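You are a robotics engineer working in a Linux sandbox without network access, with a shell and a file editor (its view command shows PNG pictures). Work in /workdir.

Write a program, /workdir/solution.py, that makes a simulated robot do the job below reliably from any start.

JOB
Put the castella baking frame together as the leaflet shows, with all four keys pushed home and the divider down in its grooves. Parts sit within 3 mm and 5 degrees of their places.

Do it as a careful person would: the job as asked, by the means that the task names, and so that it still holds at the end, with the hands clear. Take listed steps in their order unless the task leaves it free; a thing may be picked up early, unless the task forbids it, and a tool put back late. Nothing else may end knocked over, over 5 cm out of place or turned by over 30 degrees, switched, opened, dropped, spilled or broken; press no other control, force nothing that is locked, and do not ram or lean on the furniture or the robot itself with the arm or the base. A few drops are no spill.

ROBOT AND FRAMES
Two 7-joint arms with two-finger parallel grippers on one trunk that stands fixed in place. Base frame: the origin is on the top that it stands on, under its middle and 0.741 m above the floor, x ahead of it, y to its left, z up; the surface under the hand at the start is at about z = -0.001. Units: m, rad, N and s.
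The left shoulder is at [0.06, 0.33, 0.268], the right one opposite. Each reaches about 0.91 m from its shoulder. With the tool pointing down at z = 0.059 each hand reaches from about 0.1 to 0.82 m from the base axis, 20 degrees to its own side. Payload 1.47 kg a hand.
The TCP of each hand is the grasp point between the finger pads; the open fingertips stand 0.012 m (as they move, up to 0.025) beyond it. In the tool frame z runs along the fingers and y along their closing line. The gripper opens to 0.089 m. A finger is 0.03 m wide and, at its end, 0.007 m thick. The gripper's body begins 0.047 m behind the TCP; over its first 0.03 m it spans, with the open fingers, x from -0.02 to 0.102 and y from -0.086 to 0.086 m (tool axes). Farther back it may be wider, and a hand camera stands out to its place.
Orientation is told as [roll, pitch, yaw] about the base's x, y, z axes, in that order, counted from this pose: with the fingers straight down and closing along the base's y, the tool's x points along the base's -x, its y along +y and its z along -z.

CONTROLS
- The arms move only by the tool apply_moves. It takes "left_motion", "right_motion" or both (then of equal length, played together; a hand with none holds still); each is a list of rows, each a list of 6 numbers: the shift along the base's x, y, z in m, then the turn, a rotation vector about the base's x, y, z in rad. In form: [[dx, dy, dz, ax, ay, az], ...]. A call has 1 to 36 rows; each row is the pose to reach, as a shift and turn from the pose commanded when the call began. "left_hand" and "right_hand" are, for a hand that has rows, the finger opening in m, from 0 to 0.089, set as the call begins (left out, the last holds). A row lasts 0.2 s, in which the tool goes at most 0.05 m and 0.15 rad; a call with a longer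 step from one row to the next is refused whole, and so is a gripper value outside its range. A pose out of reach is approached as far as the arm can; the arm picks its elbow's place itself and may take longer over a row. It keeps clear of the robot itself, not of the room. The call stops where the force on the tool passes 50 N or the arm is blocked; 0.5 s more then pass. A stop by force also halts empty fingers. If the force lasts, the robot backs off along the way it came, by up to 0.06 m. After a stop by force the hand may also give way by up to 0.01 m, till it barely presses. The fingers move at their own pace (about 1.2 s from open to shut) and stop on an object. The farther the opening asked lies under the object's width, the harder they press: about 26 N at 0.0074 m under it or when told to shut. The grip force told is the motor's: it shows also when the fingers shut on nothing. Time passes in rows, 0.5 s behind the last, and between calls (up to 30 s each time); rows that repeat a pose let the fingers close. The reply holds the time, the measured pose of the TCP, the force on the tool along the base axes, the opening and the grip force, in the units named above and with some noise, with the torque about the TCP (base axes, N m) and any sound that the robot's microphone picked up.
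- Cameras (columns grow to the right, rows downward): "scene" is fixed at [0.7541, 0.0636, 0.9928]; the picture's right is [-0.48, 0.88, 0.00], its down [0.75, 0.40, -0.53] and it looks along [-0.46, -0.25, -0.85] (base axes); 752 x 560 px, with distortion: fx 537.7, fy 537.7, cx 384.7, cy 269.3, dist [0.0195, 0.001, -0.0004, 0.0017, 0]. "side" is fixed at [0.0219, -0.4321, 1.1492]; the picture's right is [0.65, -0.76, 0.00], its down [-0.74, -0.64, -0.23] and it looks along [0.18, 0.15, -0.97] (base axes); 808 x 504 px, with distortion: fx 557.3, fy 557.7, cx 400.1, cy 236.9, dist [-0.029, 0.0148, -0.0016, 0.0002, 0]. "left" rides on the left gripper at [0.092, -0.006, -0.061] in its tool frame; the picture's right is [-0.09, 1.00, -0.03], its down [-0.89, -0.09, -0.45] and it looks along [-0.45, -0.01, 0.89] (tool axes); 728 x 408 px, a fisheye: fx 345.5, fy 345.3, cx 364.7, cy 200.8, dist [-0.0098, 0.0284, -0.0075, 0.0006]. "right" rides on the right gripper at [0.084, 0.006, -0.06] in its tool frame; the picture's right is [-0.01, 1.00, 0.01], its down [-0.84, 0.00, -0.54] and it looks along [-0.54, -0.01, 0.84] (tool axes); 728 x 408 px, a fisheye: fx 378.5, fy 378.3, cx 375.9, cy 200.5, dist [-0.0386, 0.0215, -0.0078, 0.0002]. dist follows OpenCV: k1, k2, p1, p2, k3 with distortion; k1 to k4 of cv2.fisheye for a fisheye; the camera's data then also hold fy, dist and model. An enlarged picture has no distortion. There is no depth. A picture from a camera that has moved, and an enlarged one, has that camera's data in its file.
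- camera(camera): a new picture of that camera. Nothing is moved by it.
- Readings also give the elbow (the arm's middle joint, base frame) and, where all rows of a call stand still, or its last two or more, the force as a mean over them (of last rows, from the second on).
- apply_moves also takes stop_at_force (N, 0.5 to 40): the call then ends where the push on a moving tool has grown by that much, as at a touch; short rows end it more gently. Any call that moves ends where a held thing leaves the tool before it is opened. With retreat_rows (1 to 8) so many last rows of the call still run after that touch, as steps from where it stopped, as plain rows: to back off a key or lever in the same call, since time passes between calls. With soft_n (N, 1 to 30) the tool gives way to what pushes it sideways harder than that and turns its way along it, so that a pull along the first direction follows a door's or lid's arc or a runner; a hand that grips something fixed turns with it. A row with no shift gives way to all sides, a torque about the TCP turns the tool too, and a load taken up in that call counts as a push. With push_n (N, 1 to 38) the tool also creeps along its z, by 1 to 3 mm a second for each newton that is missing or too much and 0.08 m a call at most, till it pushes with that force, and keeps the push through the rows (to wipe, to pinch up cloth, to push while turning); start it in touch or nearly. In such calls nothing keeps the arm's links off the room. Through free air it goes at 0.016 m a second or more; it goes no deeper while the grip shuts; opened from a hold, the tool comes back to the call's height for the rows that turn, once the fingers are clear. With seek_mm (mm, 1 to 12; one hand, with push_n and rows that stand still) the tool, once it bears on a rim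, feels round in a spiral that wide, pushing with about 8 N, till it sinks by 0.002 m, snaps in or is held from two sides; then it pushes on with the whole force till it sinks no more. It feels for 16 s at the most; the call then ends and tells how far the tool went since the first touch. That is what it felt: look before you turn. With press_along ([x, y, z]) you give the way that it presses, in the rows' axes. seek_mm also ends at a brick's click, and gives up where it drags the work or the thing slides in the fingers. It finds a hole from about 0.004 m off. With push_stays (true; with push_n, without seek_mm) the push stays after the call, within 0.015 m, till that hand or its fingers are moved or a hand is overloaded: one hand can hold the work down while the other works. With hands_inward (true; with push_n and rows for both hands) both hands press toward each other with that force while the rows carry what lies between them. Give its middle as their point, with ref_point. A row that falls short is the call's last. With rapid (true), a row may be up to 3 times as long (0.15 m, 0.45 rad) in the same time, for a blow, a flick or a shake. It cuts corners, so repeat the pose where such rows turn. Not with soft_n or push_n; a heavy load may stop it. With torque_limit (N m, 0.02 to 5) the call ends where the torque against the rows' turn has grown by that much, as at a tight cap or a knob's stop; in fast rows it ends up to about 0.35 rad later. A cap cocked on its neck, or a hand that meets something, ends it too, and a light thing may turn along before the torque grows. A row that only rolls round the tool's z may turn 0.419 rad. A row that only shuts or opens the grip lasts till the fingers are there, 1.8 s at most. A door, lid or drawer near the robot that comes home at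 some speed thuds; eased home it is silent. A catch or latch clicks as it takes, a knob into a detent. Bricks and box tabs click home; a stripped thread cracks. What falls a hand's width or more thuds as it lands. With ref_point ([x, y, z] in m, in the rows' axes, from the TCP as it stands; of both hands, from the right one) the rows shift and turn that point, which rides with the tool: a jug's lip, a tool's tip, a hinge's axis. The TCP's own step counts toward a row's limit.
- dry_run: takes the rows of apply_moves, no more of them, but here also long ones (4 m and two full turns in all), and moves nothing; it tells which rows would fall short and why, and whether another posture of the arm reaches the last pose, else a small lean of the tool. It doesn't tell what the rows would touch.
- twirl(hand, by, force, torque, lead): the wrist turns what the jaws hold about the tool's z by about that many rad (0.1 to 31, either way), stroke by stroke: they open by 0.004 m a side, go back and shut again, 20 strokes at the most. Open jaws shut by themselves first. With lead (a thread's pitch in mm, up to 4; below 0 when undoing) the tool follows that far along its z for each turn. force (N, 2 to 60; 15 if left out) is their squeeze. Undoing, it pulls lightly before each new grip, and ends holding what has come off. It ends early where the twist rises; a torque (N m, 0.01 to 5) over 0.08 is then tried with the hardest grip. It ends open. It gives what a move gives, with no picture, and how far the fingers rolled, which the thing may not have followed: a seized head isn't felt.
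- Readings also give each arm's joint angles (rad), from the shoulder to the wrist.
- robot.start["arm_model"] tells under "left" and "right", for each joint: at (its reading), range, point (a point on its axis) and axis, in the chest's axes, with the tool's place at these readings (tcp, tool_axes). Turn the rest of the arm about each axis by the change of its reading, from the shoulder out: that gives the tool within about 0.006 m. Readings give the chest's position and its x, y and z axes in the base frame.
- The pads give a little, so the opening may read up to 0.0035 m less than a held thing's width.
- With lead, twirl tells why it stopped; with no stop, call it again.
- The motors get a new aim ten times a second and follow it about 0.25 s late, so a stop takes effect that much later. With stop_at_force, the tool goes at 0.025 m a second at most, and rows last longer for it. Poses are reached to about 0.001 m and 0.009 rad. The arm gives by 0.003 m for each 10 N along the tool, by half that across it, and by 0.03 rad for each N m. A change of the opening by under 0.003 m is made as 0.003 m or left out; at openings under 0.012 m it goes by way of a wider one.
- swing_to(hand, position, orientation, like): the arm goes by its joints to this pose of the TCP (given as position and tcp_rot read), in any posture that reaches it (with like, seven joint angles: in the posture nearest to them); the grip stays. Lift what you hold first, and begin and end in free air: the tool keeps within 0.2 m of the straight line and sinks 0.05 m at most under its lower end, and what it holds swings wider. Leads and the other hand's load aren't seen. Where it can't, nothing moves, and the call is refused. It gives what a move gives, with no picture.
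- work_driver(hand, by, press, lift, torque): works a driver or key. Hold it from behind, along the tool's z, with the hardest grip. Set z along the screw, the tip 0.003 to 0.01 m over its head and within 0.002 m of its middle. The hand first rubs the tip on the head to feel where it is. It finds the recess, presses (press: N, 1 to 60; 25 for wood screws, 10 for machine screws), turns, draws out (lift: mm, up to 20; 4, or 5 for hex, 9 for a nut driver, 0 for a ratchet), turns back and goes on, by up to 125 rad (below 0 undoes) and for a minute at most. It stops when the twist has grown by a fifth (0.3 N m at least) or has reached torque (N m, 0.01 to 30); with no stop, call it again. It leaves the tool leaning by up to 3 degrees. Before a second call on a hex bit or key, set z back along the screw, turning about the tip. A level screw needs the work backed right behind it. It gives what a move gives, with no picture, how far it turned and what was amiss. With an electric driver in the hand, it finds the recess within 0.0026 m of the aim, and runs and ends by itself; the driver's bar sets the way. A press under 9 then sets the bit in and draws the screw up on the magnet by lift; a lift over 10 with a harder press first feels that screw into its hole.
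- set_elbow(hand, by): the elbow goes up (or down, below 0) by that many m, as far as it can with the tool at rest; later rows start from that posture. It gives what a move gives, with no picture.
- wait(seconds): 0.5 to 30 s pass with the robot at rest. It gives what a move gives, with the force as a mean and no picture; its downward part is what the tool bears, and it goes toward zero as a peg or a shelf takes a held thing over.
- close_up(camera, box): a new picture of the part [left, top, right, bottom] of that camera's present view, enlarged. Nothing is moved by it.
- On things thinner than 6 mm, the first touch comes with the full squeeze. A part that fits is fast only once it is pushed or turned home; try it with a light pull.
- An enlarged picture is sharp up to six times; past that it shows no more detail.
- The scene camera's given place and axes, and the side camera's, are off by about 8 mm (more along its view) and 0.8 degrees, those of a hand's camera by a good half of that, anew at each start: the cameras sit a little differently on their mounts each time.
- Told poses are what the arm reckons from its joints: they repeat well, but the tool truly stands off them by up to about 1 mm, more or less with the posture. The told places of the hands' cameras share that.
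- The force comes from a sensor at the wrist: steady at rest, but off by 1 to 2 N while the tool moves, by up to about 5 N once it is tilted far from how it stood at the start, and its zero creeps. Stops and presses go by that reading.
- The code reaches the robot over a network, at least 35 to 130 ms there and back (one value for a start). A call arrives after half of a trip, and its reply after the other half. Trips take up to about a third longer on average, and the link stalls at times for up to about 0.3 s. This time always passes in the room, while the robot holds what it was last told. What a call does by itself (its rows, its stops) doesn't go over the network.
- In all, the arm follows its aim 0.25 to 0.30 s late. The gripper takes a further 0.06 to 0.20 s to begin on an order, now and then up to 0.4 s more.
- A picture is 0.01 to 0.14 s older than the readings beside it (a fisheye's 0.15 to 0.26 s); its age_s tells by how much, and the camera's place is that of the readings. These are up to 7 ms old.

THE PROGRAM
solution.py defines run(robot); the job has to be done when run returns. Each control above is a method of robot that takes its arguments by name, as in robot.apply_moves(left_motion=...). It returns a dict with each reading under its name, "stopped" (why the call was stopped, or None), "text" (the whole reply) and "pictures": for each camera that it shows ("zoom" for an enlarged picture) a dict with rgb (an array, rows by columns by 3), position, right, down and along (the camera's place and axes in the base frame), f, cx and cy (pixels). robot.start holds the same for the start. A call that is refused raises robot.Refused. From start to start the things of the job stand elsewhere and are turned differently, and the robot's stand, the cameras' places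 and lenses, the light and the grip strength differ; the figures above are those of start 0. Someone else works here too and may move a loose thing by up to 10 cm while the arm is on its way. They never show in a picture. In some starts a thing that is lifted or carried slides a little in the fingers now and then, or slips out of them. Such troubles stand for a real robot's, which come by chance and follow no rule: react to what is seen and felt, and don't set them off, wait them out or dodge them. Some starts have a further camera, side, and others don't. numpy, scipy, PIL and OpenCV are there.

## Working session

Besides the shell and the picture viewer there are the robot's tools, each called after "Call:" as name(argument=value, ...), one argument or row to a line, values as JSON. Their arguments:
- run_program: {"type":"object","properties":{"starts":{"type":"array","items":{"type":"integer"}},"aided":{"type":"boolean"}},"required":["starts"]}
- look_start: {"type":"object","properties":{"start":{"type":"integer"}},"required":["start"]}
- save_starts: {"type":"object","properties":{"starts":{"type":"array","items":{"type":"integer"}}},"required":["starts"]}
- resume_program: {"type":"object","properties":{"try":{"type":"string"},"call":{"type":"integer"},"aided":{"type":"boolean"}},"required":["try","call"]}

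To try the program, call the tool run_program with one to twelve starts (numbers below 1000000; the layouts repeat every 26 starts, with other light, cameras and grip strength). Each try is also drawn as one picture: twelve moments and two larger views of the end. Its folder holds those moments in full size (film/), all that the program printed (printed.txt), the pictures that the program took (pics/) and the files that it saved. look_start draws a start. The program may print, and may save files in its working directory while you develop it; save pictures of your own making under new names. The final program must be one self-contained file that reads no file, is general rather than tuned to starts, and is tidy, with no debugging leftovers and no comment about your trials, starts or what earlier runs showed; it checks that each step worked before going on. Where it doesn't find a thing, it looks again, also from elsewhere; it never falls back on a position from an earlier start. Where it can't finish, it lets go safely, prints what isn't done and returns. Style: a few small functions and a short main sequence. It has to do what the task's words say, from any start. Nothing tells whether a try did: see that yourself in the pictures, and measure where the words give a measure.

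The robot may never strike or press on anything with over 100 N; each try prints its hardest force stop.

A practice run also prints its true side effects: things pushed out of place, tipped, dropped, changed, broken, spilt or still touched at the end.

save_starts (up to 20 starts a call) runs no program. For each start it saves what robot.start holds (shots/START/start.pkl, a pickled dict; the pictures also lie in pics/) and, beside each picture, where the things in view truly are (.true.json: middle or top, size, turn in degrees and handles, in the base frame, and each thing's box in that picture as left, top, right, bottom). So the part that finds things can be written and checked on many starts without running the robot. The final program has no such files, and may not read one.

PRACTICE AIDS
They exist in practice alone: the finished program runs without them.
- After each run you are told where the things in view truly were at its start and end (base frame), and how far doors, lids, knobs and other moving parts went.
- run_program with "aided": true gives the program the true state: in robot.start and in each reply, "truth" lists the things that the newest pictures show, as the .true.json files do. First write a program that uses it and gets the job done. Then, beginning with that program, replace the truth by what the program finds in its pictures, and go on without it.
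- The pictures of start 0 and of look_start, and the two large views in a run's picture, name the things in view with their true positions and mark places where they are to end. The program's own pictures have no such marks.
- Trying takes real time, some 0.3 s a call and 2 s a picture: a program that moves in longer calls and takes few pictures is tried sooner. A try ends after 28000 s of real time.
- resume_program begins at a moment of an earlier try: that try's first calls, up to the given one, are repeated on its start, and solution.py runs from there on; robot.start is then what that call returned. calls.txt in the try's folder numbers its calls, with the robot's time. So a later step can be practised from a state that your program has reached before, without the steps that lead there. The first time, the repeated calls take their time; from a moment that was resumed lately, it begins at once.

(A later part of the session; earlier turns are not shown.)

```bash
cd /workdir; cat dev/p4_vision.py
```

```text
from p3_robot import *


# ---------------------------------------------------------------- fitting parts to pictures

CERTAIN = 0.6       # the support at which a part counts as seen
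STANDING = pose(turn=[NIL])
LYING = pose(turn=np.array([X, -X, Y, -Y]) * np.pi / 2)
SLIDING = np.diag([0.01, 0.01, 0, 0, 0, 0.1])
FREE = np.diag([0.01, 0.01, 0.005, 0.1, 0.1, 0.3])
IN_FINGERS = np.diag([0.005, 0.001, 0.005, 0.015, 0.1, 0.015])


def find_edges(cell, view, part, solid, reach):
    """Looks across the part's visible edges for those in the picture.

    Returns the indices and places of the edge points, the directions looked in, how far off the
    picture's edges lie, how clear they are, and the size of a pixel there.
    """
    points = apply(part.T, part.shape.points * cell.scale)
    tangents, inward = (v @ part.T[:3, :3].T for v in (part.shape.tangents, part.shape.inward))
    across = np.cross(tangents, unit(points - place(view.T)))
    index = np.flatnonzero(view.sees(points, solid) & (norm(across, axis=1) > 0.25))
    if len(index) < 4:
        return None
    points, across = points[index], (unit(across) * np.where(dot(across, inward) < 0, -1, 1)[:, None])[index]
    outline = dot(across, inward[index]) > 0.7
    points += across * (part.shape.bevels[index] * outline * np.median(abs(across @ part.T[:3, :3]), 1))[:, None]
    pixels, beside, ahead = view.project(np.array([points, points + across * MM, points + tangents[index] * MM]))[0]
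    grain = MM / norm(beside - pixels, axis=1)
    span = np.clip(reach / grain, 1.8, 30)[:, None]
    steps = np.arange(-int(span.max()) - 4, int(span.max()) + 5)
    grid = pixels[:, None] + steps[:, None] * unit(beside - pixels)[:, None]
    colour = sum(cv2.remap(view.rgb, (grid + k * unit(ahead - pixels)[:, None]).astype(np.float32), None,
                           cv2.INTER_LINEAR, borderMode=cv2.BORDER_REPLICATE) for k in (-1.5, 0, 1.5)) / 3
    slope = norm(colour[:, 2:] - colour[:, :-2], axis=2)
    before, here, after = slope[:, :-2], slope[:, 1:-1], slope[:, 2:]
    contrast = here / (norm(colour[:, 2:-2], axis=2) + 60)
    wood = np.maximum(sample(view.wood, grid), 0.7 * (part.shape is KEY) * (colour.max(2) < 70))
    clear = contrast ** 2 / (contrast ** 2 + 0.05 ** 2) * wood[:, 4:] * (1 - 0.3 * wood[:, :-4])
    offset = steps[2:-2] + (after - before) / np.maximum(4 * here - 2 * before - 2 * after, 1e-6)
    clear *= (here > before) & (here >= after) & (abs(offset) < span)
    best = np.arange(len(index)), np.argmax(clear * np.exp(-(steps[2:-2] / span) ** 2), axis=1)
    return index, points, across, offset[best].clip(-40, 40) * grain, clear[best], grain


def freedom(cell, part):
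    """How the part may be off its pose, as columns of shifts and turns."""
    for hand in cell.hands:
        if hand.load is part and not part.resting:
            return np.kron(np.eye(2), hand.T[:3, :3]) @ IN_FINGERS
    return SLIDING if part.resting else FREE


def fit(cell, views, parts, reaches, fixed=(), calibrate=False):
    """Moves the parts and nudges the views till their edges agree, looking so many mm far in each round.

    The fixed views stay put. To calibrate, the cameras' errors, the board's level and the parts'
    scale are fitted too.
    """
    spreads = {part: freedom(cell, part) for part in parts}
    spreads[cell] = np.diag([0.02, 0.1, 0, 0, 0, 0]) * calibrate
    for view in views:
        spreads[view] = np.diag([0.7, 0.7, 0.7, 1.8, 1.8, 1.8]) * MM * (view not in fixed)
        spreads[view.camera] = np.diag([8, 8, 8, 14, 14, 14]) * MM * calibrate
    slots = {owner: np.arange(6) + 6 * k for k, owner in enumerate(spreads)}
    state = np.concatenate([np.linalg.pinv(spreads[o]) @ getattr(o, "error", np.zeros(6)) for o in spreads])
    for reach in np.array(reaches) * MM:
        normal, pull, solid = np.eye(len(state)), -state, cell.solid({*cell.parts, *parts})
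        for view, part in itertools.product(views, parts):
            if found := find_edges(cell, view, part, solid, reach):
                _, points, across, miss, clear, grain = found
                lens, lever = view.T, points - place(part.T)
                blind = -np.c_[across, np.cross(points - place(lens), across)]
                growth = dot(across, lever + Z * part.resting * (part.T[2, 3] - cell.level)) / cell.scale
                effects = {part: np.c_[across, np.cross(lever, across)], view: blind,
                           view.camera: blind @ np.kron(np.eye(2), lens[:3, :3]),
                           cell: np.c_[across[:, 2] * part.resting, growth, np.zeros((len(points), 4))]}
                effect = np.hstack([effects[owner] @ spreads[owner] for owner in effects])
                weight = clear / (1 + (miss / np.hypot(0.4 * grain, 0.3 * reach)) ** 2) / np.hypot(1.5 * grain, MM) ** 2
                slot = np.concatenate([slots[owner] for owner in effects])
                normal[np.ix_(slot, slot)] += effect.T * weight @ effect
                pull[slot] += effect.T * weight @ miss
        step = np.linalg.solve(normal, pull)
        state += step
        for owner, spread in spreads.items():
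            owner.nudge(spread @ step[slots[owner]])
        for part in {*cell.parts, *parts}:
            part.T = cell.settled(part.shape, part.T) if calibrate and part.resting else part.T


def support(cell, views, part):
    """How well the pictures bear the part out, from 0 to 1, and on how many edge points that rests."""
    hits, counts, solid = np.zeros(3), np.zeros(3), cell.solid({*cell.parts, part})
    for view in views:
        if found := find_edges(cell, view, part, solid, MM):
            index, _, _, miss, clear, grain = found
            kind, worth = abs(part.shape.tangents[index]).argmax(1), np.minimum(MM / grain, 1) ** 2
            hits += np.bincount(kind, worth * np.minimum(clear / 0.5, 1) * (abs(miss) < np.hypot(grain, 0.5 * MM)), 3)
            counts += np.bincount(kind, worth, 3)
    weights = np.sqrt(counts)
    return hits / np.maximum(counts, 1) @ weights / max(weights.sum(), 1), counts.sum()


# ---------------------------------------------------------------- searching for parts

def edge_field(view, blur):
    """The direction (as a doubled angle) and clearness of the wood's edges around each pixel."""
    bright = norm(view.rgb, axis=2) + 60
    gx, gy = (cv2.Sobel(view.rgb, cv2.CV_32F, *order) / 4 for order in ((1, 0), (0, 1)))
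    field = np.dstack([dot(gx, gx) - dot(gy, gy), 2 * dot(gx, gy)])
    field *= (cv2.dilate(view.wood, np.ones((3, 3))) / (norm(field, axis=2) + (0.08 * bright) ** 2))[..., None]
    return cv2.GaussianBlur(field, (0, 0), blur) * max(1, blur / 1.5)


def rating(cell, views, shape, at):
    """A function that rates poses of the shape near a place by the edges and wood that the pictures show."""
    fields = [edge_field(view, np.clip(2 * MM * view.focal[0] / norm(at - place(view.T)), 1.2, 7)) for view in views]
    kind = abs(shape.tangents).argmax(1)
    odds = np.bincount(kind)[kind] ** -0.5
    picked = np.random.default_rng(0).choice(len(kind), 64, replace=False, p=odds / odds.sum())
    local = np.concatenate([shape.points[picked], shape.points[picked] + MM * shape.tangents[picked], shape.inside[:24]])

    def rate(poses):
        points, total, looks = apply(poses, local * cell.scale).astype(np.float32), 0, 0.5
        for view, field in zip(views, fields):
            pixels, seen = view.project(points)
            x, y = np.moveaxis(unit(pixels[:, 64:128] - pixels[:, :64]), -1, 0)
            edges = dot(sample(field, pixels[:, :64]), np.stack([y * y - x * x, -2 * x * y], -1)).clip(0)
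            bare = 1 - sample(view.maybe_wood, pixels[:, 128:])
            total += (edges * seen[:, :64]).mean(1) - 0.5 * (bare * seen[:, 128:]).mean(1)
            looks += seen.mean(1)
        return total / looks

    return rate


def evolve(poses, rate, shape, spread, rounds=6):
    """The best distinct poses that come of varying the best of these again and again."""
    rng, scores = np.random.default_rng(0), rate(poses)
    for k in range(rounds + 1):
        order = np.argsort(-scores)[:600]
        marks = np.c_[place(poses[order]), (abs(poses[order, :3, :3]) * shape.half).reshape(-1, 9)]
        beaten = np.tril(norm(marks[:, None] - marks, axis=2) < 8 * MM, -1).any(1)
        kept = order[~beaten][:max(4, 24 - 4 * k)]
        if k == rounds:
            return poses[kept]
        steps = rng.normal(size=(300 // len(kept), len(kept), 6)) @ spread.T * 0.6 * 0.72 ** k
        young = moved(poses[kept], steps[..., :3], steps[..., 3:]).reshape(-1, 4, 4)
        poses, scores = np.concatenate([poses[kept], young]), np.r_[scores[kept], rate(young)]


class Hull:
    """The cubes over the board that look like wood in all pictures, or all but a few."""
    CUBE = 0.005

    def __init__(self, cell, views, slack):
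        corner = np.r_[-cell.board_half - 0.14, cell.level - cell.board[2, 3] - 0.012]
        self.T, self.size = cell.board @ pose(corner), (np.r_[-2 * corner[:2], 0.16] / self.CUBE).astype(int)
        cubes = np.argwhere(np.ones(self.size - 2)) + 1
        points, misses = apply(self.T, cubes * self.CUBE).astype(np.float32), np.zeros(len(cubes))
        for view in views:
            pixels, seen = view.project(points)
            misses += seen * (1 - sample(cv2.dilate(view.maybe_wood, np.ones((slack, slack))), pixels) ** 2)
            cubes, points, misses = (a[misses < 2.5] for a in (cubes, points, misses))
        hits = []
        for view in views:
            (pixels, seen), rays = view.project(points), points - place(view.T)
            behind = points + rays * ((cell.level - points[:, 2]) / np.minimum(rays[:, 2], -MM))[:, None]
            hits.append(seen * sample(view.wood * (1 - view.hidden), pixels) ** 2 * cell.on_board(behind, -0.11))
        kept = np.sum(hits, 0) > 1
        self.cubes, self.points, self.misses, self.hits = cubes[kept], points[kept], misses[kept], np.array(hits)[:, kept]
        self.cell, self.views, self.odds = cell, views, np.zeros(self.size)

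    def focus_on(self, shape):
        """Rates each cube by the shape's wood seen through it that no known thing accounts for."""
        known = np.concatenate([grown(self.cell.bulk(self.cell.parts), 1.5 * MM), self.cell.furniture[:1]])
        fresh, red, looks = 0, 0, 0.5
        for view, hit in zip(self.views, self.hits):
            (pixels, seen), rays = view.project(self.points), self.points - place(view.T)
            ahead = first_hit(place(view.T), unit(rays), known)
            seen = seen * (ahead > norm(rays, axis=1)) * (1 - sample(view.hidden, pixels))
            fresh += hit * np.where(np.isinf(ahead), 1, 0.1)
            red += seen * sample(view.redwood, pixels)
            looks += seen
        odds = (red / looks) ** 2 * (1 - 0.5 ** self.hits.sum(0)) if shape is KEY else 1 - 0.5 ** fresh
        self.odds[tuple(self.cubes.T)] = odds * 0.45 ** self.misses * ~covered(self.points, known)

    def fill(self, shape, poses):
        cubes = np.rint(apply(inv(self.T) @ poses, shape.inside * self.cell.scale) / self.CUBE).astype(int)
        return self.odds[tuple(np.moveaxis(cubes.clip(0, self.size - 1), -1, 0))].mean(-1)

    def guesses(self, shape, faces, resting, count=40000):
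        """Poses of the shape, on one of these faces, that lie well inside the hull."""
        rng, odds = np.random.default_rng(0), self.odds[tuple(self.cubes.T)] ** 3 + 1e-9
        if not len(odds):
            raise Setback(f"no {shape.name} is in sight")
        at = rng.choice(self.points, count, p=odds / odds.sum()) + rng.normal(0, 3 * MM, (count, 3))
        poses = pose(at, Z * rng.uniform(0, 2 * np.pi, (count, 1))) @ rng.choice(faces, count) @ pose(-shape.bulk[0, 3])
        poses = self.cell.settled(shape, poses) if resting else poses
        return poses[np.argsort(-self.fill(shape, poses))[:1500]]


def best_fit(cell, views, shape, poses, resting, reaches=(5, 4, 3, 2, 1), calibrate=False):
    """The part that fits the pictures best from one of the poses, and its support."""
    tuned = [cell, *views, *cell.cameras.values()]
    before, results = [vars(owner).copy() for owner in tuned], []
    for T in poses:
        part = Part(shape, T, resting)
        fit(cell, views, [part], reaches, calibrate=calibrate)
        taken = covered(apply(part.T, shape.inside * cell.scale), cell.solid(cell.parts)).mean()
        results.append((part, support(cell, views, part)[0] * (taken < 0.4), [vars(owner).copy() for owner in tuned]))
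        for owner, values in zip(tuned, before):
            vars(owner).update(values)
    part, score, after = max(results, key=lambda result: result[1])
    for owner, values in zip(tuned, after if calibrate else before):
        vars(owner).update(values)
    return part, score


def find(cell, views, hull, shape, **fitting):
    """The likeliest part of this shape among the wood that no known part accounts for, and its support."""
    lying = LYING if shape is KEY else LYING[:2]
    stances = (STANDING, True), (lying, True), (np.concatenate([STANDING, lying]), False)
    hull.focus_on(shape)
    best = None, -1
    for faces, resting in (*stances, (pose(turn=Rotation.random(2000, 0).as_rotvec()), False)):
        guesses = hull.guesses(shape, faces, resting)
        rate = rating(cell, views, shape, place(guesses[0]))
        poses = evolve(guesses, lambda T: rate(T) + 0.4 * hull.fill(shape, T), shape, SLIDING if resting else FREE)
        part, _ = best_fit(cell, views, shape, poses[:3], resting, **fitting)
        best = max(best, best_fit(cell, views, shape, part.T @ shape.similar, resting, (2, 1, 1)), key=lambda r: r[1])
        if best[1] > CERTAIN + 0.05 or fitting:
            break
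    return best


# ---------------------------------------------------------------- looking

KIT = [SIDE, SIDE, HOLDER, END, END, DIVIDER, KEY, KEY, KEY, KEY]


def overview(cell, count):
    """Pictures of the whole board from both hands and from the fixed cameras."""
    views = []
    for hand in cell.hands:
        hand.other.park()
        spots = np.linspace(-0.36, 0.36, count)[:, None] * X + cell.rng.normal(0, 0.02, (count, 3)) + 0.04 * Z
        views += scan(hand, apply(cell.board, spots), 0.34, 0.28)
    cell.hands[-1].park()
    return views + [cell.picture(name) for name in cell.cameras if name not in ("left", "right")]


def inspect(cell, spot, count):
    """Close pictures of a spot from both hands."""
    views = []
    for hand in cell.hands:
        hand.other.park()
        views += scan(hand, [spot] * count, 0.2, cell.level + 0.16)
    return views


def calibrate(cell, views):
    """Finds the board, and learns the cameras' errors and the parts' size from one long side."""
    cell.find_bench(views)
    cell.parts, cell.scale, cell.level = [], 1.0, cell.board[2, 3]
    for camera in cell.cameras.values():
        camera.error = np.zeros(6)
    side, score = find(cell, views, Hull(cell, views, 7), SIDE, reaches=(14, 12, 10, 8, 6, 5, 4, 3, 2, 2), calibrate=True)
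    if score < CERTAIN:
        raise Setback("no long side is in sight")
    cell.parts = [side]
    take_stock(cell, views)
    middle = np.mean([hand.shoulder for hand in cell.hands], 0) + 0.35 * X
    views += inspect(cell, min((place(part.T) for part in cell.parts), key=lambda at: norm(at - middle)), 4)
    fit(cell, views, cell.parts, (4, 3, 2, 2, 1, 1), calibrate=True)
    cell.calibrated = True


def take_stock(cell, views):
    """Searches the pictures for the parts that are not known, and looks closer where they leave doubt."""
    hull = Hull(cell, views, 3 if cell.calibrated else 5)
    for k, shape in enumerate(KIT):
        if len(cell.of(shape)) == KIT[:k].count(shape):
            part, score = find(cell, views, hull, shape)
            if score < CERTAIN:
                views += inspect(cell, place(part.T), 2)
                hull = Hull(cell, views, 3)
                part, score = find(cell, views, hull, shape)
            note("found", shape.name, place(part.T), part.T[2, :3], score)
            if score >= CERTAIN:
                cell.parts.append(part)
            elif shape is not KEY:
                raise Setback(f"a {shape.name} is nowhere to be seen")
            if not cell.calibrated and shape is not KEY:
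                fit(cell, views, cell.parts, (6, 4, 3, 2), calibrate=True)
                hull = Hull(cell, views, 3) if shape is HOLDER else hull


def relocate(cell, views, part):
    """Fits the part anew, searching around where it was."""
    spread, expected, trials = freedom(cell, part), part.T, []
    guesses = moved(part.T, *np.split(cell.rng.normal(size=(600, 6)) @ spread.T, 2, 1))
    for part.T in [expected, *evolve(guesses, rating(cell, views, part.shape, place(part.T)), part.shape, spread)[:2]]:
        fit(cell, views, [part], (3, 2, 2, 1, 1), views)
        score, count = support(cell, views, part)
        surprise = norm(np.linalg.pinv(spread) @ change(expected, part.T))
        trials.append((score * count / (count + 5) - 0.05 * surprise, part.T))
    note("    relocate", part.shape.name, [t[0] for t in trials])
    part.T = max(trials, key=lambda trial: trial[0])[1]


def refit(cell, views, parts, fixed=()):
    fit(cell, views, [part for part in parts if part.resting and part.shape is not KEY], (5, 4, 3, 2, 1), fixed)
    for part in parts:
        relocate(cell, views, part)
    fit(cell, views, parts, (2, 1, 1), fixed)


def measure_upright_key(cell, views, key):
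    """Measures how high the key stands and which way round; a hidden shank is on the side of the nearest hole."""
    def merit(T):
        key.T = T
        off = norm((holes - apply(T, KEY.bulk[1:, 3] * cell.scale))[:, :2], axis=1).min()
        return support(cell, views, key)[0] - 6 * off

    holes = np.concatenate([apply(part.T, part.shape.holes * cell.scale) for part in cell.parts])
    key.resting = False
    fit(cell, views, [key], (3, 2, 2, 1), views)
    key.T, key.resting = max(plumb(key.T) @ KEY.similar, key=merit), True
    note("    key", support(cell, views, key)[0], true_error(key))


def survey(cell):
    """Finds out where every part is."""
    views = overview(cell, 4 if cell.calibrated else 5)
    if cell.calibrated:
        refit(cell, views, cell.parts)
        record(cell, views, cell.parts)
        cell.parts = [part for part in cell.parts if support(cell, views, part)[0] > CERTAIN + 0.08]
        take_stock(cell, views)
    else:
        calibrate(cell, views)
    for key in cell.of(KEY):
        if key.T[2, 2] > 0.99:
            measure_upright_key(cell, views, key)


def look(hand, parts, watched=False):
    """Measures these parts and the hand's load with its camera, and with the other hand's if that is watching."""
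    cell, load = hand.cell, hand.load
    views = [cell.picture(owner.name) for owner in (hand, hand.other)[:1 + watched]]
    parts = [part for part in cell.parts if part is load or part in parts and support(cell, views, part)[1] > 40]
    before = [part.T for part in parts]  # debug
    refit(cell, views, parts, views[:1])
    record(cell, views, parts, before)
    for part in parts if load else cell.parts:
        inside = apply(part.T, part.shape.inside * cell.scale)
        wood = sample(views[0].wood, views[0].project(inside[views[0].sees(inside, cell.furniture)])[0])
        if (support(cell, views, part)[0] < CERTAIN) if part in parts else (1 - wood).sum() > 0.4 * len(inside):
            raise Setback(f"a {part.shape.name} is not where it was")
    if load:
        hand.hold = inv(hand.T) @ load.T


def watch(hand, spot):
    """Has the other hand look at the spot under this one from the side; returns whether it can."""
    cell, watcher = hand.cell, hand.other
    tools = moved(hand.aim, Z * np.c_[[-0.09, -0.045, 0]])
    swept = np.concatenate(hand.body(tools, hand.joints(tools), 0.04))
    screens = np.concatenate([hand.standing(), cell.solid(part for part in cell.parts if part is not hand.load)])

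    def dislike(angles, eyes):
        body = watcher.body(eyes @ inv(watcher.bracket), angles, watcher.opening)
        free = np.isinf(first_hit(spot, -axis(eyes, 2), screens)) & (gap(body, swept, 0.025) >= 0.025)
        return np.where(free, 0.05 * norm(angles - watcher.angles, axis=1) - 4 * abs(axis(eyes, 2) @ axis(hand.aim, 1)), np.inf)

    return aim_camera(watcher, spot, 0.2, dislike)


def study(hand, parts):
    """Measures how the parts stand to each other, in one picture from above."""
    def dislike(angles, eyes):
        return 0.1 * norm(angles - hand.angles, axis=1) + np.arccos(-eyes[:, 2, 2].clip(-1, 1))

    hand.other.park()
    if not aim_camera(hand, np.mean([place(part.T) for part in parts], 0), 0.27, dislike):
        raise Setback(f"the {hand.name} hand finds no place to look from")
    look(hand, parts)
```

```bash
cd /workdir; cat dev/p5_handling.py
```

```text
from p4_vision import *


# ---------------------------------------------------------------- gripping and carrying

HOVER = 0.065
PAD = np.hstack(choices(np.arange(-14, 15, 2), 0, np.arange(-29, 0, 2))) * MM      # spots on a pad, from its tip
Grasp = collections.namedtuple("Grasp", "approach hold width opening cost")


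def grasps(cell, shape, T):
    """All ways to grip a part that lies at T, as one Grasp of arrays, the best first.

    approach is the open tool's pose in the part's frame, hold the part's pose in the shut tool's
    frame. They differ where the tool leans out to reach a plank, which then tips to the fingers.
    """
    middle, half = shape.bulk[0, 3:] * cell.scale
    up, found = np.argmax(abs(T[2, :3])), []
    for across in (k for k in range(3) if k != up and half[k] < 0.04):
        y, z, width = np.eye(3)[across], -np.eye(3)[up] * np.sign(T[2, up]), 2 * half[across]
        extent = np.clip(half[3 - up - across] + (-0.014 if up == 2 else 0.005), 0, 0.09)
        offsets = np.linspace(-extent, extent, 1 + 2 * int(np.ceil(extent / (0.01 if shape is KEY else 0.023))))
        rolls = (0, 0.18, -0.18, 0.32, -0.32, 0.46, -0.46) if up == 2 and shape is not KEY else (0,)
        offset, pitch, share, roll, spare, flip = choices(offsets, (0, 0.3, -0.3, 0.55, -0.55, 0.8, -0.8), (0.95, 0.72, 0.5),
                                                          rolls, (0.018, 0.011, 0.006), (0, np.pi))
        depth = share * half[2] if up == 2 else share * (2 * half[up] - 1.4 * MM) - 0.015 * np.sin(abs(pitch))
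        grip = (framed(middle - z * half[up], np.cross(y, z), y, z) @ pose(offset * X + depth * Z, pitch * Y)
                @ pose(-fingertip(width) * Z, flip * Z))
        opening = np.minimum(width + spare + 0.09 * abs(roll), WIDEST)
        touched = (abs(apply(grip, PAD + fingertip(width) * Z) - middle) < half).all(2).sum(1, keepdims=True)
        cost = (abs(offset) * 14 + abs(pitch) * 1.5 + abs(roll) * 8 + (1 - share) * 2.5 + 0.008 / spare + 60 * width
                + np.where(touched > 9, 30 / (touched + 1), np.inf))
        found.append((pose(-0.004 * abs(roll) * z, roll * np.cross(y, z)) @ grip, inv(grip),
                      np.full(len(grip), width), opening[:, 0], cost[:, 0]))
    every = Grasp(*map(np.concatenate, zip(*found)))
    every.cost[:] += cell.rng.exponential(cell.unrest, len(every.cost))
    return pick(every, np.argsort(every.cost)[:np.isfinite(every.cost).sum()])


def pick(every, index):
    return Grasp(*(column[index] for column in every))


def within_reach(hand, tools):
    steep = tools[..., 2, 2] < -0.6
    steep[steep] = hand.reaches(tools[steep]) & hand.reaches(moved(tools[steep], HOVER * Z))
    return steep


def room_from_above(hand, tools, openings, obstacles):
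    """The least clearance on the way straight down to each tool pose."""
    room = np.zeros(len(tools))
    for opening in np.unique(openings):
        ways = moved(tools[openings == opening, None], Z * np.c_[[0, 0.3, 0.6, 1]] * HOVER)
        room[openings == opening] = hand.room(ways, opening, obstacles).min(1)
    return room


def free_grasps(hand, shape, T, obstacles):
    """The hand's grasps, square to the faces, that are in reach and free on a part at T."""
    every = grasps(hand.cell, shape, T)
    every = pick(every, near(every.approach @ every.hold, np.eye(4), MM, 0.01))
    every = pick(every, within_reach(hand, T @ every.approach))
    obstacles = np.concatenate([obstacles, placed(T, shape.bulk, hand.cell.scale)])
    return pick(every, room_from_above(hand, T @ every.approach, every.opening, obstacles) > MM)


def plan_carry(cell, part, start, goals):
    """A hand, a grasp and one of the goals such that the part can be taken from `start` and put there."""
    every = grasps(cell, part.shape, start)
    takes, puts = start @ every.approach, goals[:, None] @ inv(every.hold)
    others, plans = cell.bulk(p for p in cell.parts if p is not part), []
    for hand in cell.hands:
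        obstacles = np.concatenate([others, hand.other.parked])
        usable = np.flatnonzero(within_reach(hand, takes))
        pairs = np.argwhere(within_reach(hand, puts[:, usable]).T)
        for first in range(0, len(pairs), 120):
            k, goal = usable[pairs[first:first + 120, 0]], pairs[first:first + 120, 1]
            room = room_from_above(hand, takes[k], every.opening[k],
                                   np.concatenate([obstacles, placed(start, part.shape.bulk, cell.scale)]))
            room = np.minimum(room, room_from_above(hand, puts[goal, k], every.opening[k], obstacles))
            cost = every.cost[k] + 0.003 / room.clip(1e-6, 0.01) + (1 + puts[goal, k, 2, 2])
            best = np.argmin(cost)
            if room[best] > 0.8 * MM:
                plans.append((cost[best], hand, pick(every, k[best]), goals[goal[best]]))
                break
    return min(plans, key=lambda plan: plan[0])[1:] if plans else None


def backed_off(approach):
    """Tool poses on the way out of a grasp, along the tool."""
    return approach[..., None, :, :] @ pose(-Z * HOVER * np.c_[[0, 0.5, 1]])


def meeting_place(cell, part, giver, give, receive):
    """A pose of the part, low over a free stretch of the board, at which the hands can hold it in these two grasps."""
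    level = Rotation.align_vectors([-Z], [axis(give.approach + receive.approach, 2)])[0].as_rotvec()
    x, y, z, turn = choices(np.arange(-0.36, 0.37, 0.06), (-0.06, 0, 0.06), (0.07, 0.11, 0.16, 0.22), np.arange(0, 6.2, np.pi / 8))
    spots = cell.board @ pose(x * X + y * Y + z * Z, turn * Z) @ pose(turn=level)
    ways = {giver: backed_off(give.approach), giver.other: backed_off(receive.approach)}
    others = cell.bulk(p for p in cell.parts if p is not part)
    for hand, way in ways.items():
        spots = spots[hand.reaches(spots[:, None] @ way, -0.1).all(1)]
        spots = spots[hand.room(spots[:, None] @ way, WIDEST, others).min(1) > 0.015]
    spots = spots[gap(placed(spots, part.shape.bulk, cell.scale), np.concatenate([others, cell.furniture, cell.ground])) > 0.025]
    below = gap(placed(cell.settled(part.shape, spots), part.shape.bulk, cell.scale), others, 0.1)
    for spot in spots[np.argsort(spots[:, 2, 3] - below)][:60]:
        a, b = (hand.body(spot @ way, hand.joints(spot @ way), 0.04) for hand, way in ways.items())
        if min(gap(a[:, -3:], b[0], 0.04).min(), gap(b[:, -3:], a[0], 0.04).min()) >= 0.04:
            return spot
    return None


def plan_hand_over(cell, part, start, goals):
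    """A hand and its grasp to take the part up, the other's grasp to put it at a goal, where they meet, and that goal."""
    def grippers(every):
        return np.array([np.concatenate(placed(backed_off(approach), np.concatenate([fingers(opening), PALM])))
                         for approach, opening in zip(every.approach, every.opening)])

    others, pairs = cell.bulk(p for p in cell.parts if p is not part), []
    for giver in cell.hands:
        gives = pick(free_grasps(giver, part.shape, start, others), slice(80))
        for goal in goals[:4 if len(gives.cost) else 0]:
            receives = pick(free_grasps(giver.other, part.shape, goal, others), slice(80))
            receiving = grippers(receives)
            for k, giving in enumerate(grippers(gives) if len(receiving) else ()):
                room = gap(receiving, giving, 0.02)
                pairs += [(gives.cost[k] + receives.cost[j] + 0.01 / room[j], giver, pick(gives, k), pick(receives, j), goal)
                          for j in np.flatnonzero(room > 0.003)]
    for _, giver, give, receive, goal in sorted(pairs, key=lambda pair: pair[0])[:30]:
        if (spot := meeting_place(cell, part, giver, give, receive)) is not None:
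            return giver, give, receive, spot, goal
    return None


def take(hand, part, grasp, back=Z):
    """Looks at the part from close by, moves in around it and grips it."""
    if abs(hand.opening - grasp.opening) > 0.002:
        hand.set_opening(grasp.opening)
    hand.travel(moved(part.T @ grasp.approach, HOVER * back))
    planned = part.T
    look(hand, [part])
    if not near(planned, part.T, 0.008, 0.2):
        raise Setback(f"the {part.shape.name} has been moved")
    tool = part.T @ grasp.approach
    hand.glide(moved(tool, 0.04 * back), pause=1)
    if hand.glide(tool, stop_at_force=6) or not near(hand.T, tool, 0.003, 0.05):
        raise Setback(f"the fingers met something beside the {part.shape.name}")
    hand.set_opening(0)
    note("grip", part.shape.name, hand.opening, grasp.width, hand.reading("ft_force"))
    if not -0.004 < hand.opening - grasp.width < 0.002:
        hand.set_opening(grasp.opening)
        raise Setback(f"the fingers did not close on the {part.shape.name}")
    hand.load, hand.hold, hand.width, hand.loose_width = part, grasp.hold, hand.opening, grasp.opening


def take_up(part, hand, grasp, goal):
    note("lift", part.shape.name, hand.name, grasp.cost, grasp.opening, place(grasp.approach), axis(grasp.approach, 2))
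    hand.other.park()
    take(hand, part, grasp)
    part.resting = False
    hand.check_load()
    return hand, goal


def withdraw(hand):
    """Draws the fingers straight up, clear of all the parts."""
    hand.glide(moved(hand.aim, Z * max(hand.cell.level + 0.14 - hand.aim[2, 3], 0.02)), 0.015)


def release(hand):
    hand.load = None
    hand.set_opening(hand.loose_width)


def remoteness(cell, spots):
    """How far the poses are outside the range in which the nearer arm works at ease."""
    span = np.min([norm((place(spots) - hand.shoulder)[..., :2], axis=-1) for hand in cell.hands], 0)
    return (abs(span - 0.44) - 0.16).clip(0)


def free_spots(cell, part, close_to, enough=0.03):
    """Poses in which the part could be left on the board, clear of the frame's site, the best first."""
    x, y, turn = choices(np.arange(-0.42, 0.42, 0.015), np.arange(-0.15, 0.151, 0.015), np.arange(0, 6.2, np.pi / 12))
    stance = moved(plumb(part.T), -place(part.T))
    spots = cell.settled(part.shape, cell.board @ pose(x * X + y * Y, turn * Z) @ stance)
    spots = spots[cell.on_board(apply(spots, np.c_[[0.7, -0.7]] * part.shape.bulk[0, 4] * cell.scale), 0.012).all(1)]
    solids = placed(spots, part.shape.bulk, cell.scale)
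    others = np.concatenate([cell.bulk(p for p in cell.parts if p is not part), cell.furniture, TRUNK])
    room = np.minimum(gap(solids, cell.site, enough) + 0.012, gap(solids, others, enough))
    cost = norm(change(spots, close_to) * [1, 1, 1, 0, 0, 0.05], axis=1) - 10 * room + 3 * remoteness(cell, spots)
    return spots[room > 0.012][np.argsort(cost[room > 0.012])]


def stop_over(cell, part, goals, planner):
    """Moves the part to a place, if there is one, from which the planner can get it to one of the goals."""
    for spot in free_spots(cell, part, goals[0], 0.06)[:1000:23]:
        if (plan := plan_carry(cell, part, part.T, spot[None])) and planner(cell, part, spot, goals):
            set_down(*take_up(part, *plan))
            break


def hand_over(part, giver, give, receive, spot, goal):
    """One hand takes up the part and passes it to the other, which can so hold upright what had fallen over."""
    note("hand over", place(spot), place(receive.approach), axis(receive.approach, 2))
    take_up(part, giver, give, spot)
    giver.travel(spot @ inv(giver.hold))
    look(giver, [])
    take(giver.other, part, receive, -axis(part.T @ receive.approach, 2))
    release(giver)
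    giver.glide(backed_off(giver.aim)[-1], 0.015)
    giver.park()
    return giver.other, goal


def pressing_poses(cell, part):
    """Tool poses that have the shut fingertips on top of the part, those at its middle first."""
    middle, half = part.shape.bulk[0, 3:] * cell.scale
    offsets = np.hstack(choices(*[(0, 0.6, -0.6)] * 3)) * half
    points = apply(part.T, middle + offsets[np.argsort(norm(offsets, axis=1))])
    sky, rays = points[0] + Z, unit(points - points[0] - Z)
    tops = moved(cell.board, sky + rays * first_hit(sky, rays, cell.bulk([part]))[:, None] - place(cell.board))
    turn, lean = choices(np.arange(16) * np.pi / 8, (0, 0.01, -0.01, 0.25, -0.25, 0.45, -0.45, 0.6, -0.6))
    stances = pose(turn=turn * Z) @ pose(turn=lean * Y) @ pose(fingertip(0) * Z - 0.012 * np.sign(lean) * X) @ DOWN
    return (tops[:, None] @ stances).reshape(-1, 4, 4)


def plan_drag(cell, part):
    """A hand, its pose on top of a fallen part, and a shift that leaves more room to grip the part."""
    others = np.concatenate([cell.bulk(p for p in cell.parts if p is not part), cell.furniture, TRUNK])
    lengths = np.c_[np.arange(0, 0.125, 0.01)]
    shifts = lengths[..., None] * axis(cell.board @ pose(turn=np.c_[np.arange(16)] * np.pi / 8 * Z), 0)
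    spots, grasp = moved(part.T, shifts), pick(grasps(cell, part.shape, part.T), slice(2))
    room = gap(placed(spots, part.shape.bulk, cell.scale), others)
    passable = (room > min(room[0, 0], 0) - 2 * MM) & (cell.on_board(place(spots), 0.03) | ~cell.on_board(place(spots[0]), 0.03))
    gripper = placed(spots[:, :, None] @ grasp.approach, np.concatenate([fingers(grasp.opening[0]), PALM]))
    ease = gap(gripper, others, 0.015).max(2) - 0.3 * remoteness(cell, spots) - 0.05 * lengths
    better = (np.cumprod(passable, 0) > 0) & (ease > ease[0, 0] + 0.002)
    tools = pressing_poses(cell, part)
    for shift, hand in itertools.product(shifts[better][np.argsort(-cell.rng.normal(ease, cell.unrest / 15)[better])][:30], cell.hands):
        ways = moved(tools[:, None], np.array([NIL, shift, 0.03 * Z]))
        ways = ways[hand.reaches(ways, 0.05).all(1)][:300]
        for way in ways[hand.room(ways, 0, np.concatenate([others, hand.other.parked])).min(1) > 0.002][:1]:
            return hand, way[0], shift
    return None


def drag(part, hand, tool, shift):
    """Draws a fallen part along the board with the shut fingers pressed lightly on it."""
    note("drag", part.shape.name, hand.name, shift, axis(tool, 2))
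    hand.other.park()
    hand.set_opening(0)
    hand.travel(moved(tool, 0.02 * Z))
    if hand.glide(moved(tool, -0.012 * Z), 0.003, stop_at_force=3):
        hand.glide(moved(hand.aim, -1.5 * MM * Z))
        hand.glide(moved(hand.aim, shift), 0.004, stop_at_force=10)
        part.T = moved(part.T, (place(hand.T) - place(tool)) * [1, 1, 0])
    withdraw(hand)
    study(hand, [part])


def lift(cell, part, goals, drags=2):
    """Gets the part into a grip that suits one of the goals, if it can; returns the hand and that goal."""
    alike = (goals[:, None] @ part.shape.alike).reshape(-1, 4, 4)
    for planner, action in ((plan_carry, take_up), (plan_hand_over, hand_over)):
        plan = planner(cell, part, part.T, alike)
        if not plan and (action is hand_over if part.fallen else part.shape is not KEY):
            stop_over(cell, part, alike, planner)
            plan = planner(cell, part, part.T, alike)
        if plan:
            return action(part, *plan)
    if drags and abs(part.T[2, 2]) < 0.95 and (plan := plan_drag(cell, part)):
        drag(part, *plan)
        return lift(cell, part, goals, drags - 1)
    return None


def set_down(hand, goal):
    """Stands the hand's load on the board."""
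    part = hand.load
    hand.travel(moved(goal, 0.03 * Z) @ inv(hand.hold))
    look(hand, [])
    hand.glide(moved(goal, 0.02 * Z) @ inv(hand.hold), 0.01, pause=1)
    hand.glide(goal @ inv(hand.hold), 0.002, stop_at_force=5)
    note("set down", change(goal, part.T) / MM)
    part.T, part.resting = goal, True
    release(hand)
    withdraw(hand)


def let_go(hand):
    """Leaves what the hand holds on a roomy place near by, and draws the hand up."""
    cell, part = hand.cell, hand.load
    if part and not part.resting:
        spots = free_spots(cell, part, part.T, 0.09)
        spots = spots[cell.on_board(place(spots), 0.07) & within_reach(hand, spots @ inv(hand.hold))][:600:3]
        for spot in spots[hand.present_room(moved(spots, 0.02 * Z) @ inv(hand.hold)) > 0.012][:1]:
            attempt(set_down, hand, spot)
    if hand.load and not part.resting:
        attempt(lambda: hand.glide(cell.settled(part.shape, part.T) @ inv(hand.hold), stop_at_force=3))
    if hand.load:
        release(hand)
    if hand.aim[2, 3] < cell.level + 0.135:
        withdraw(hand)
```

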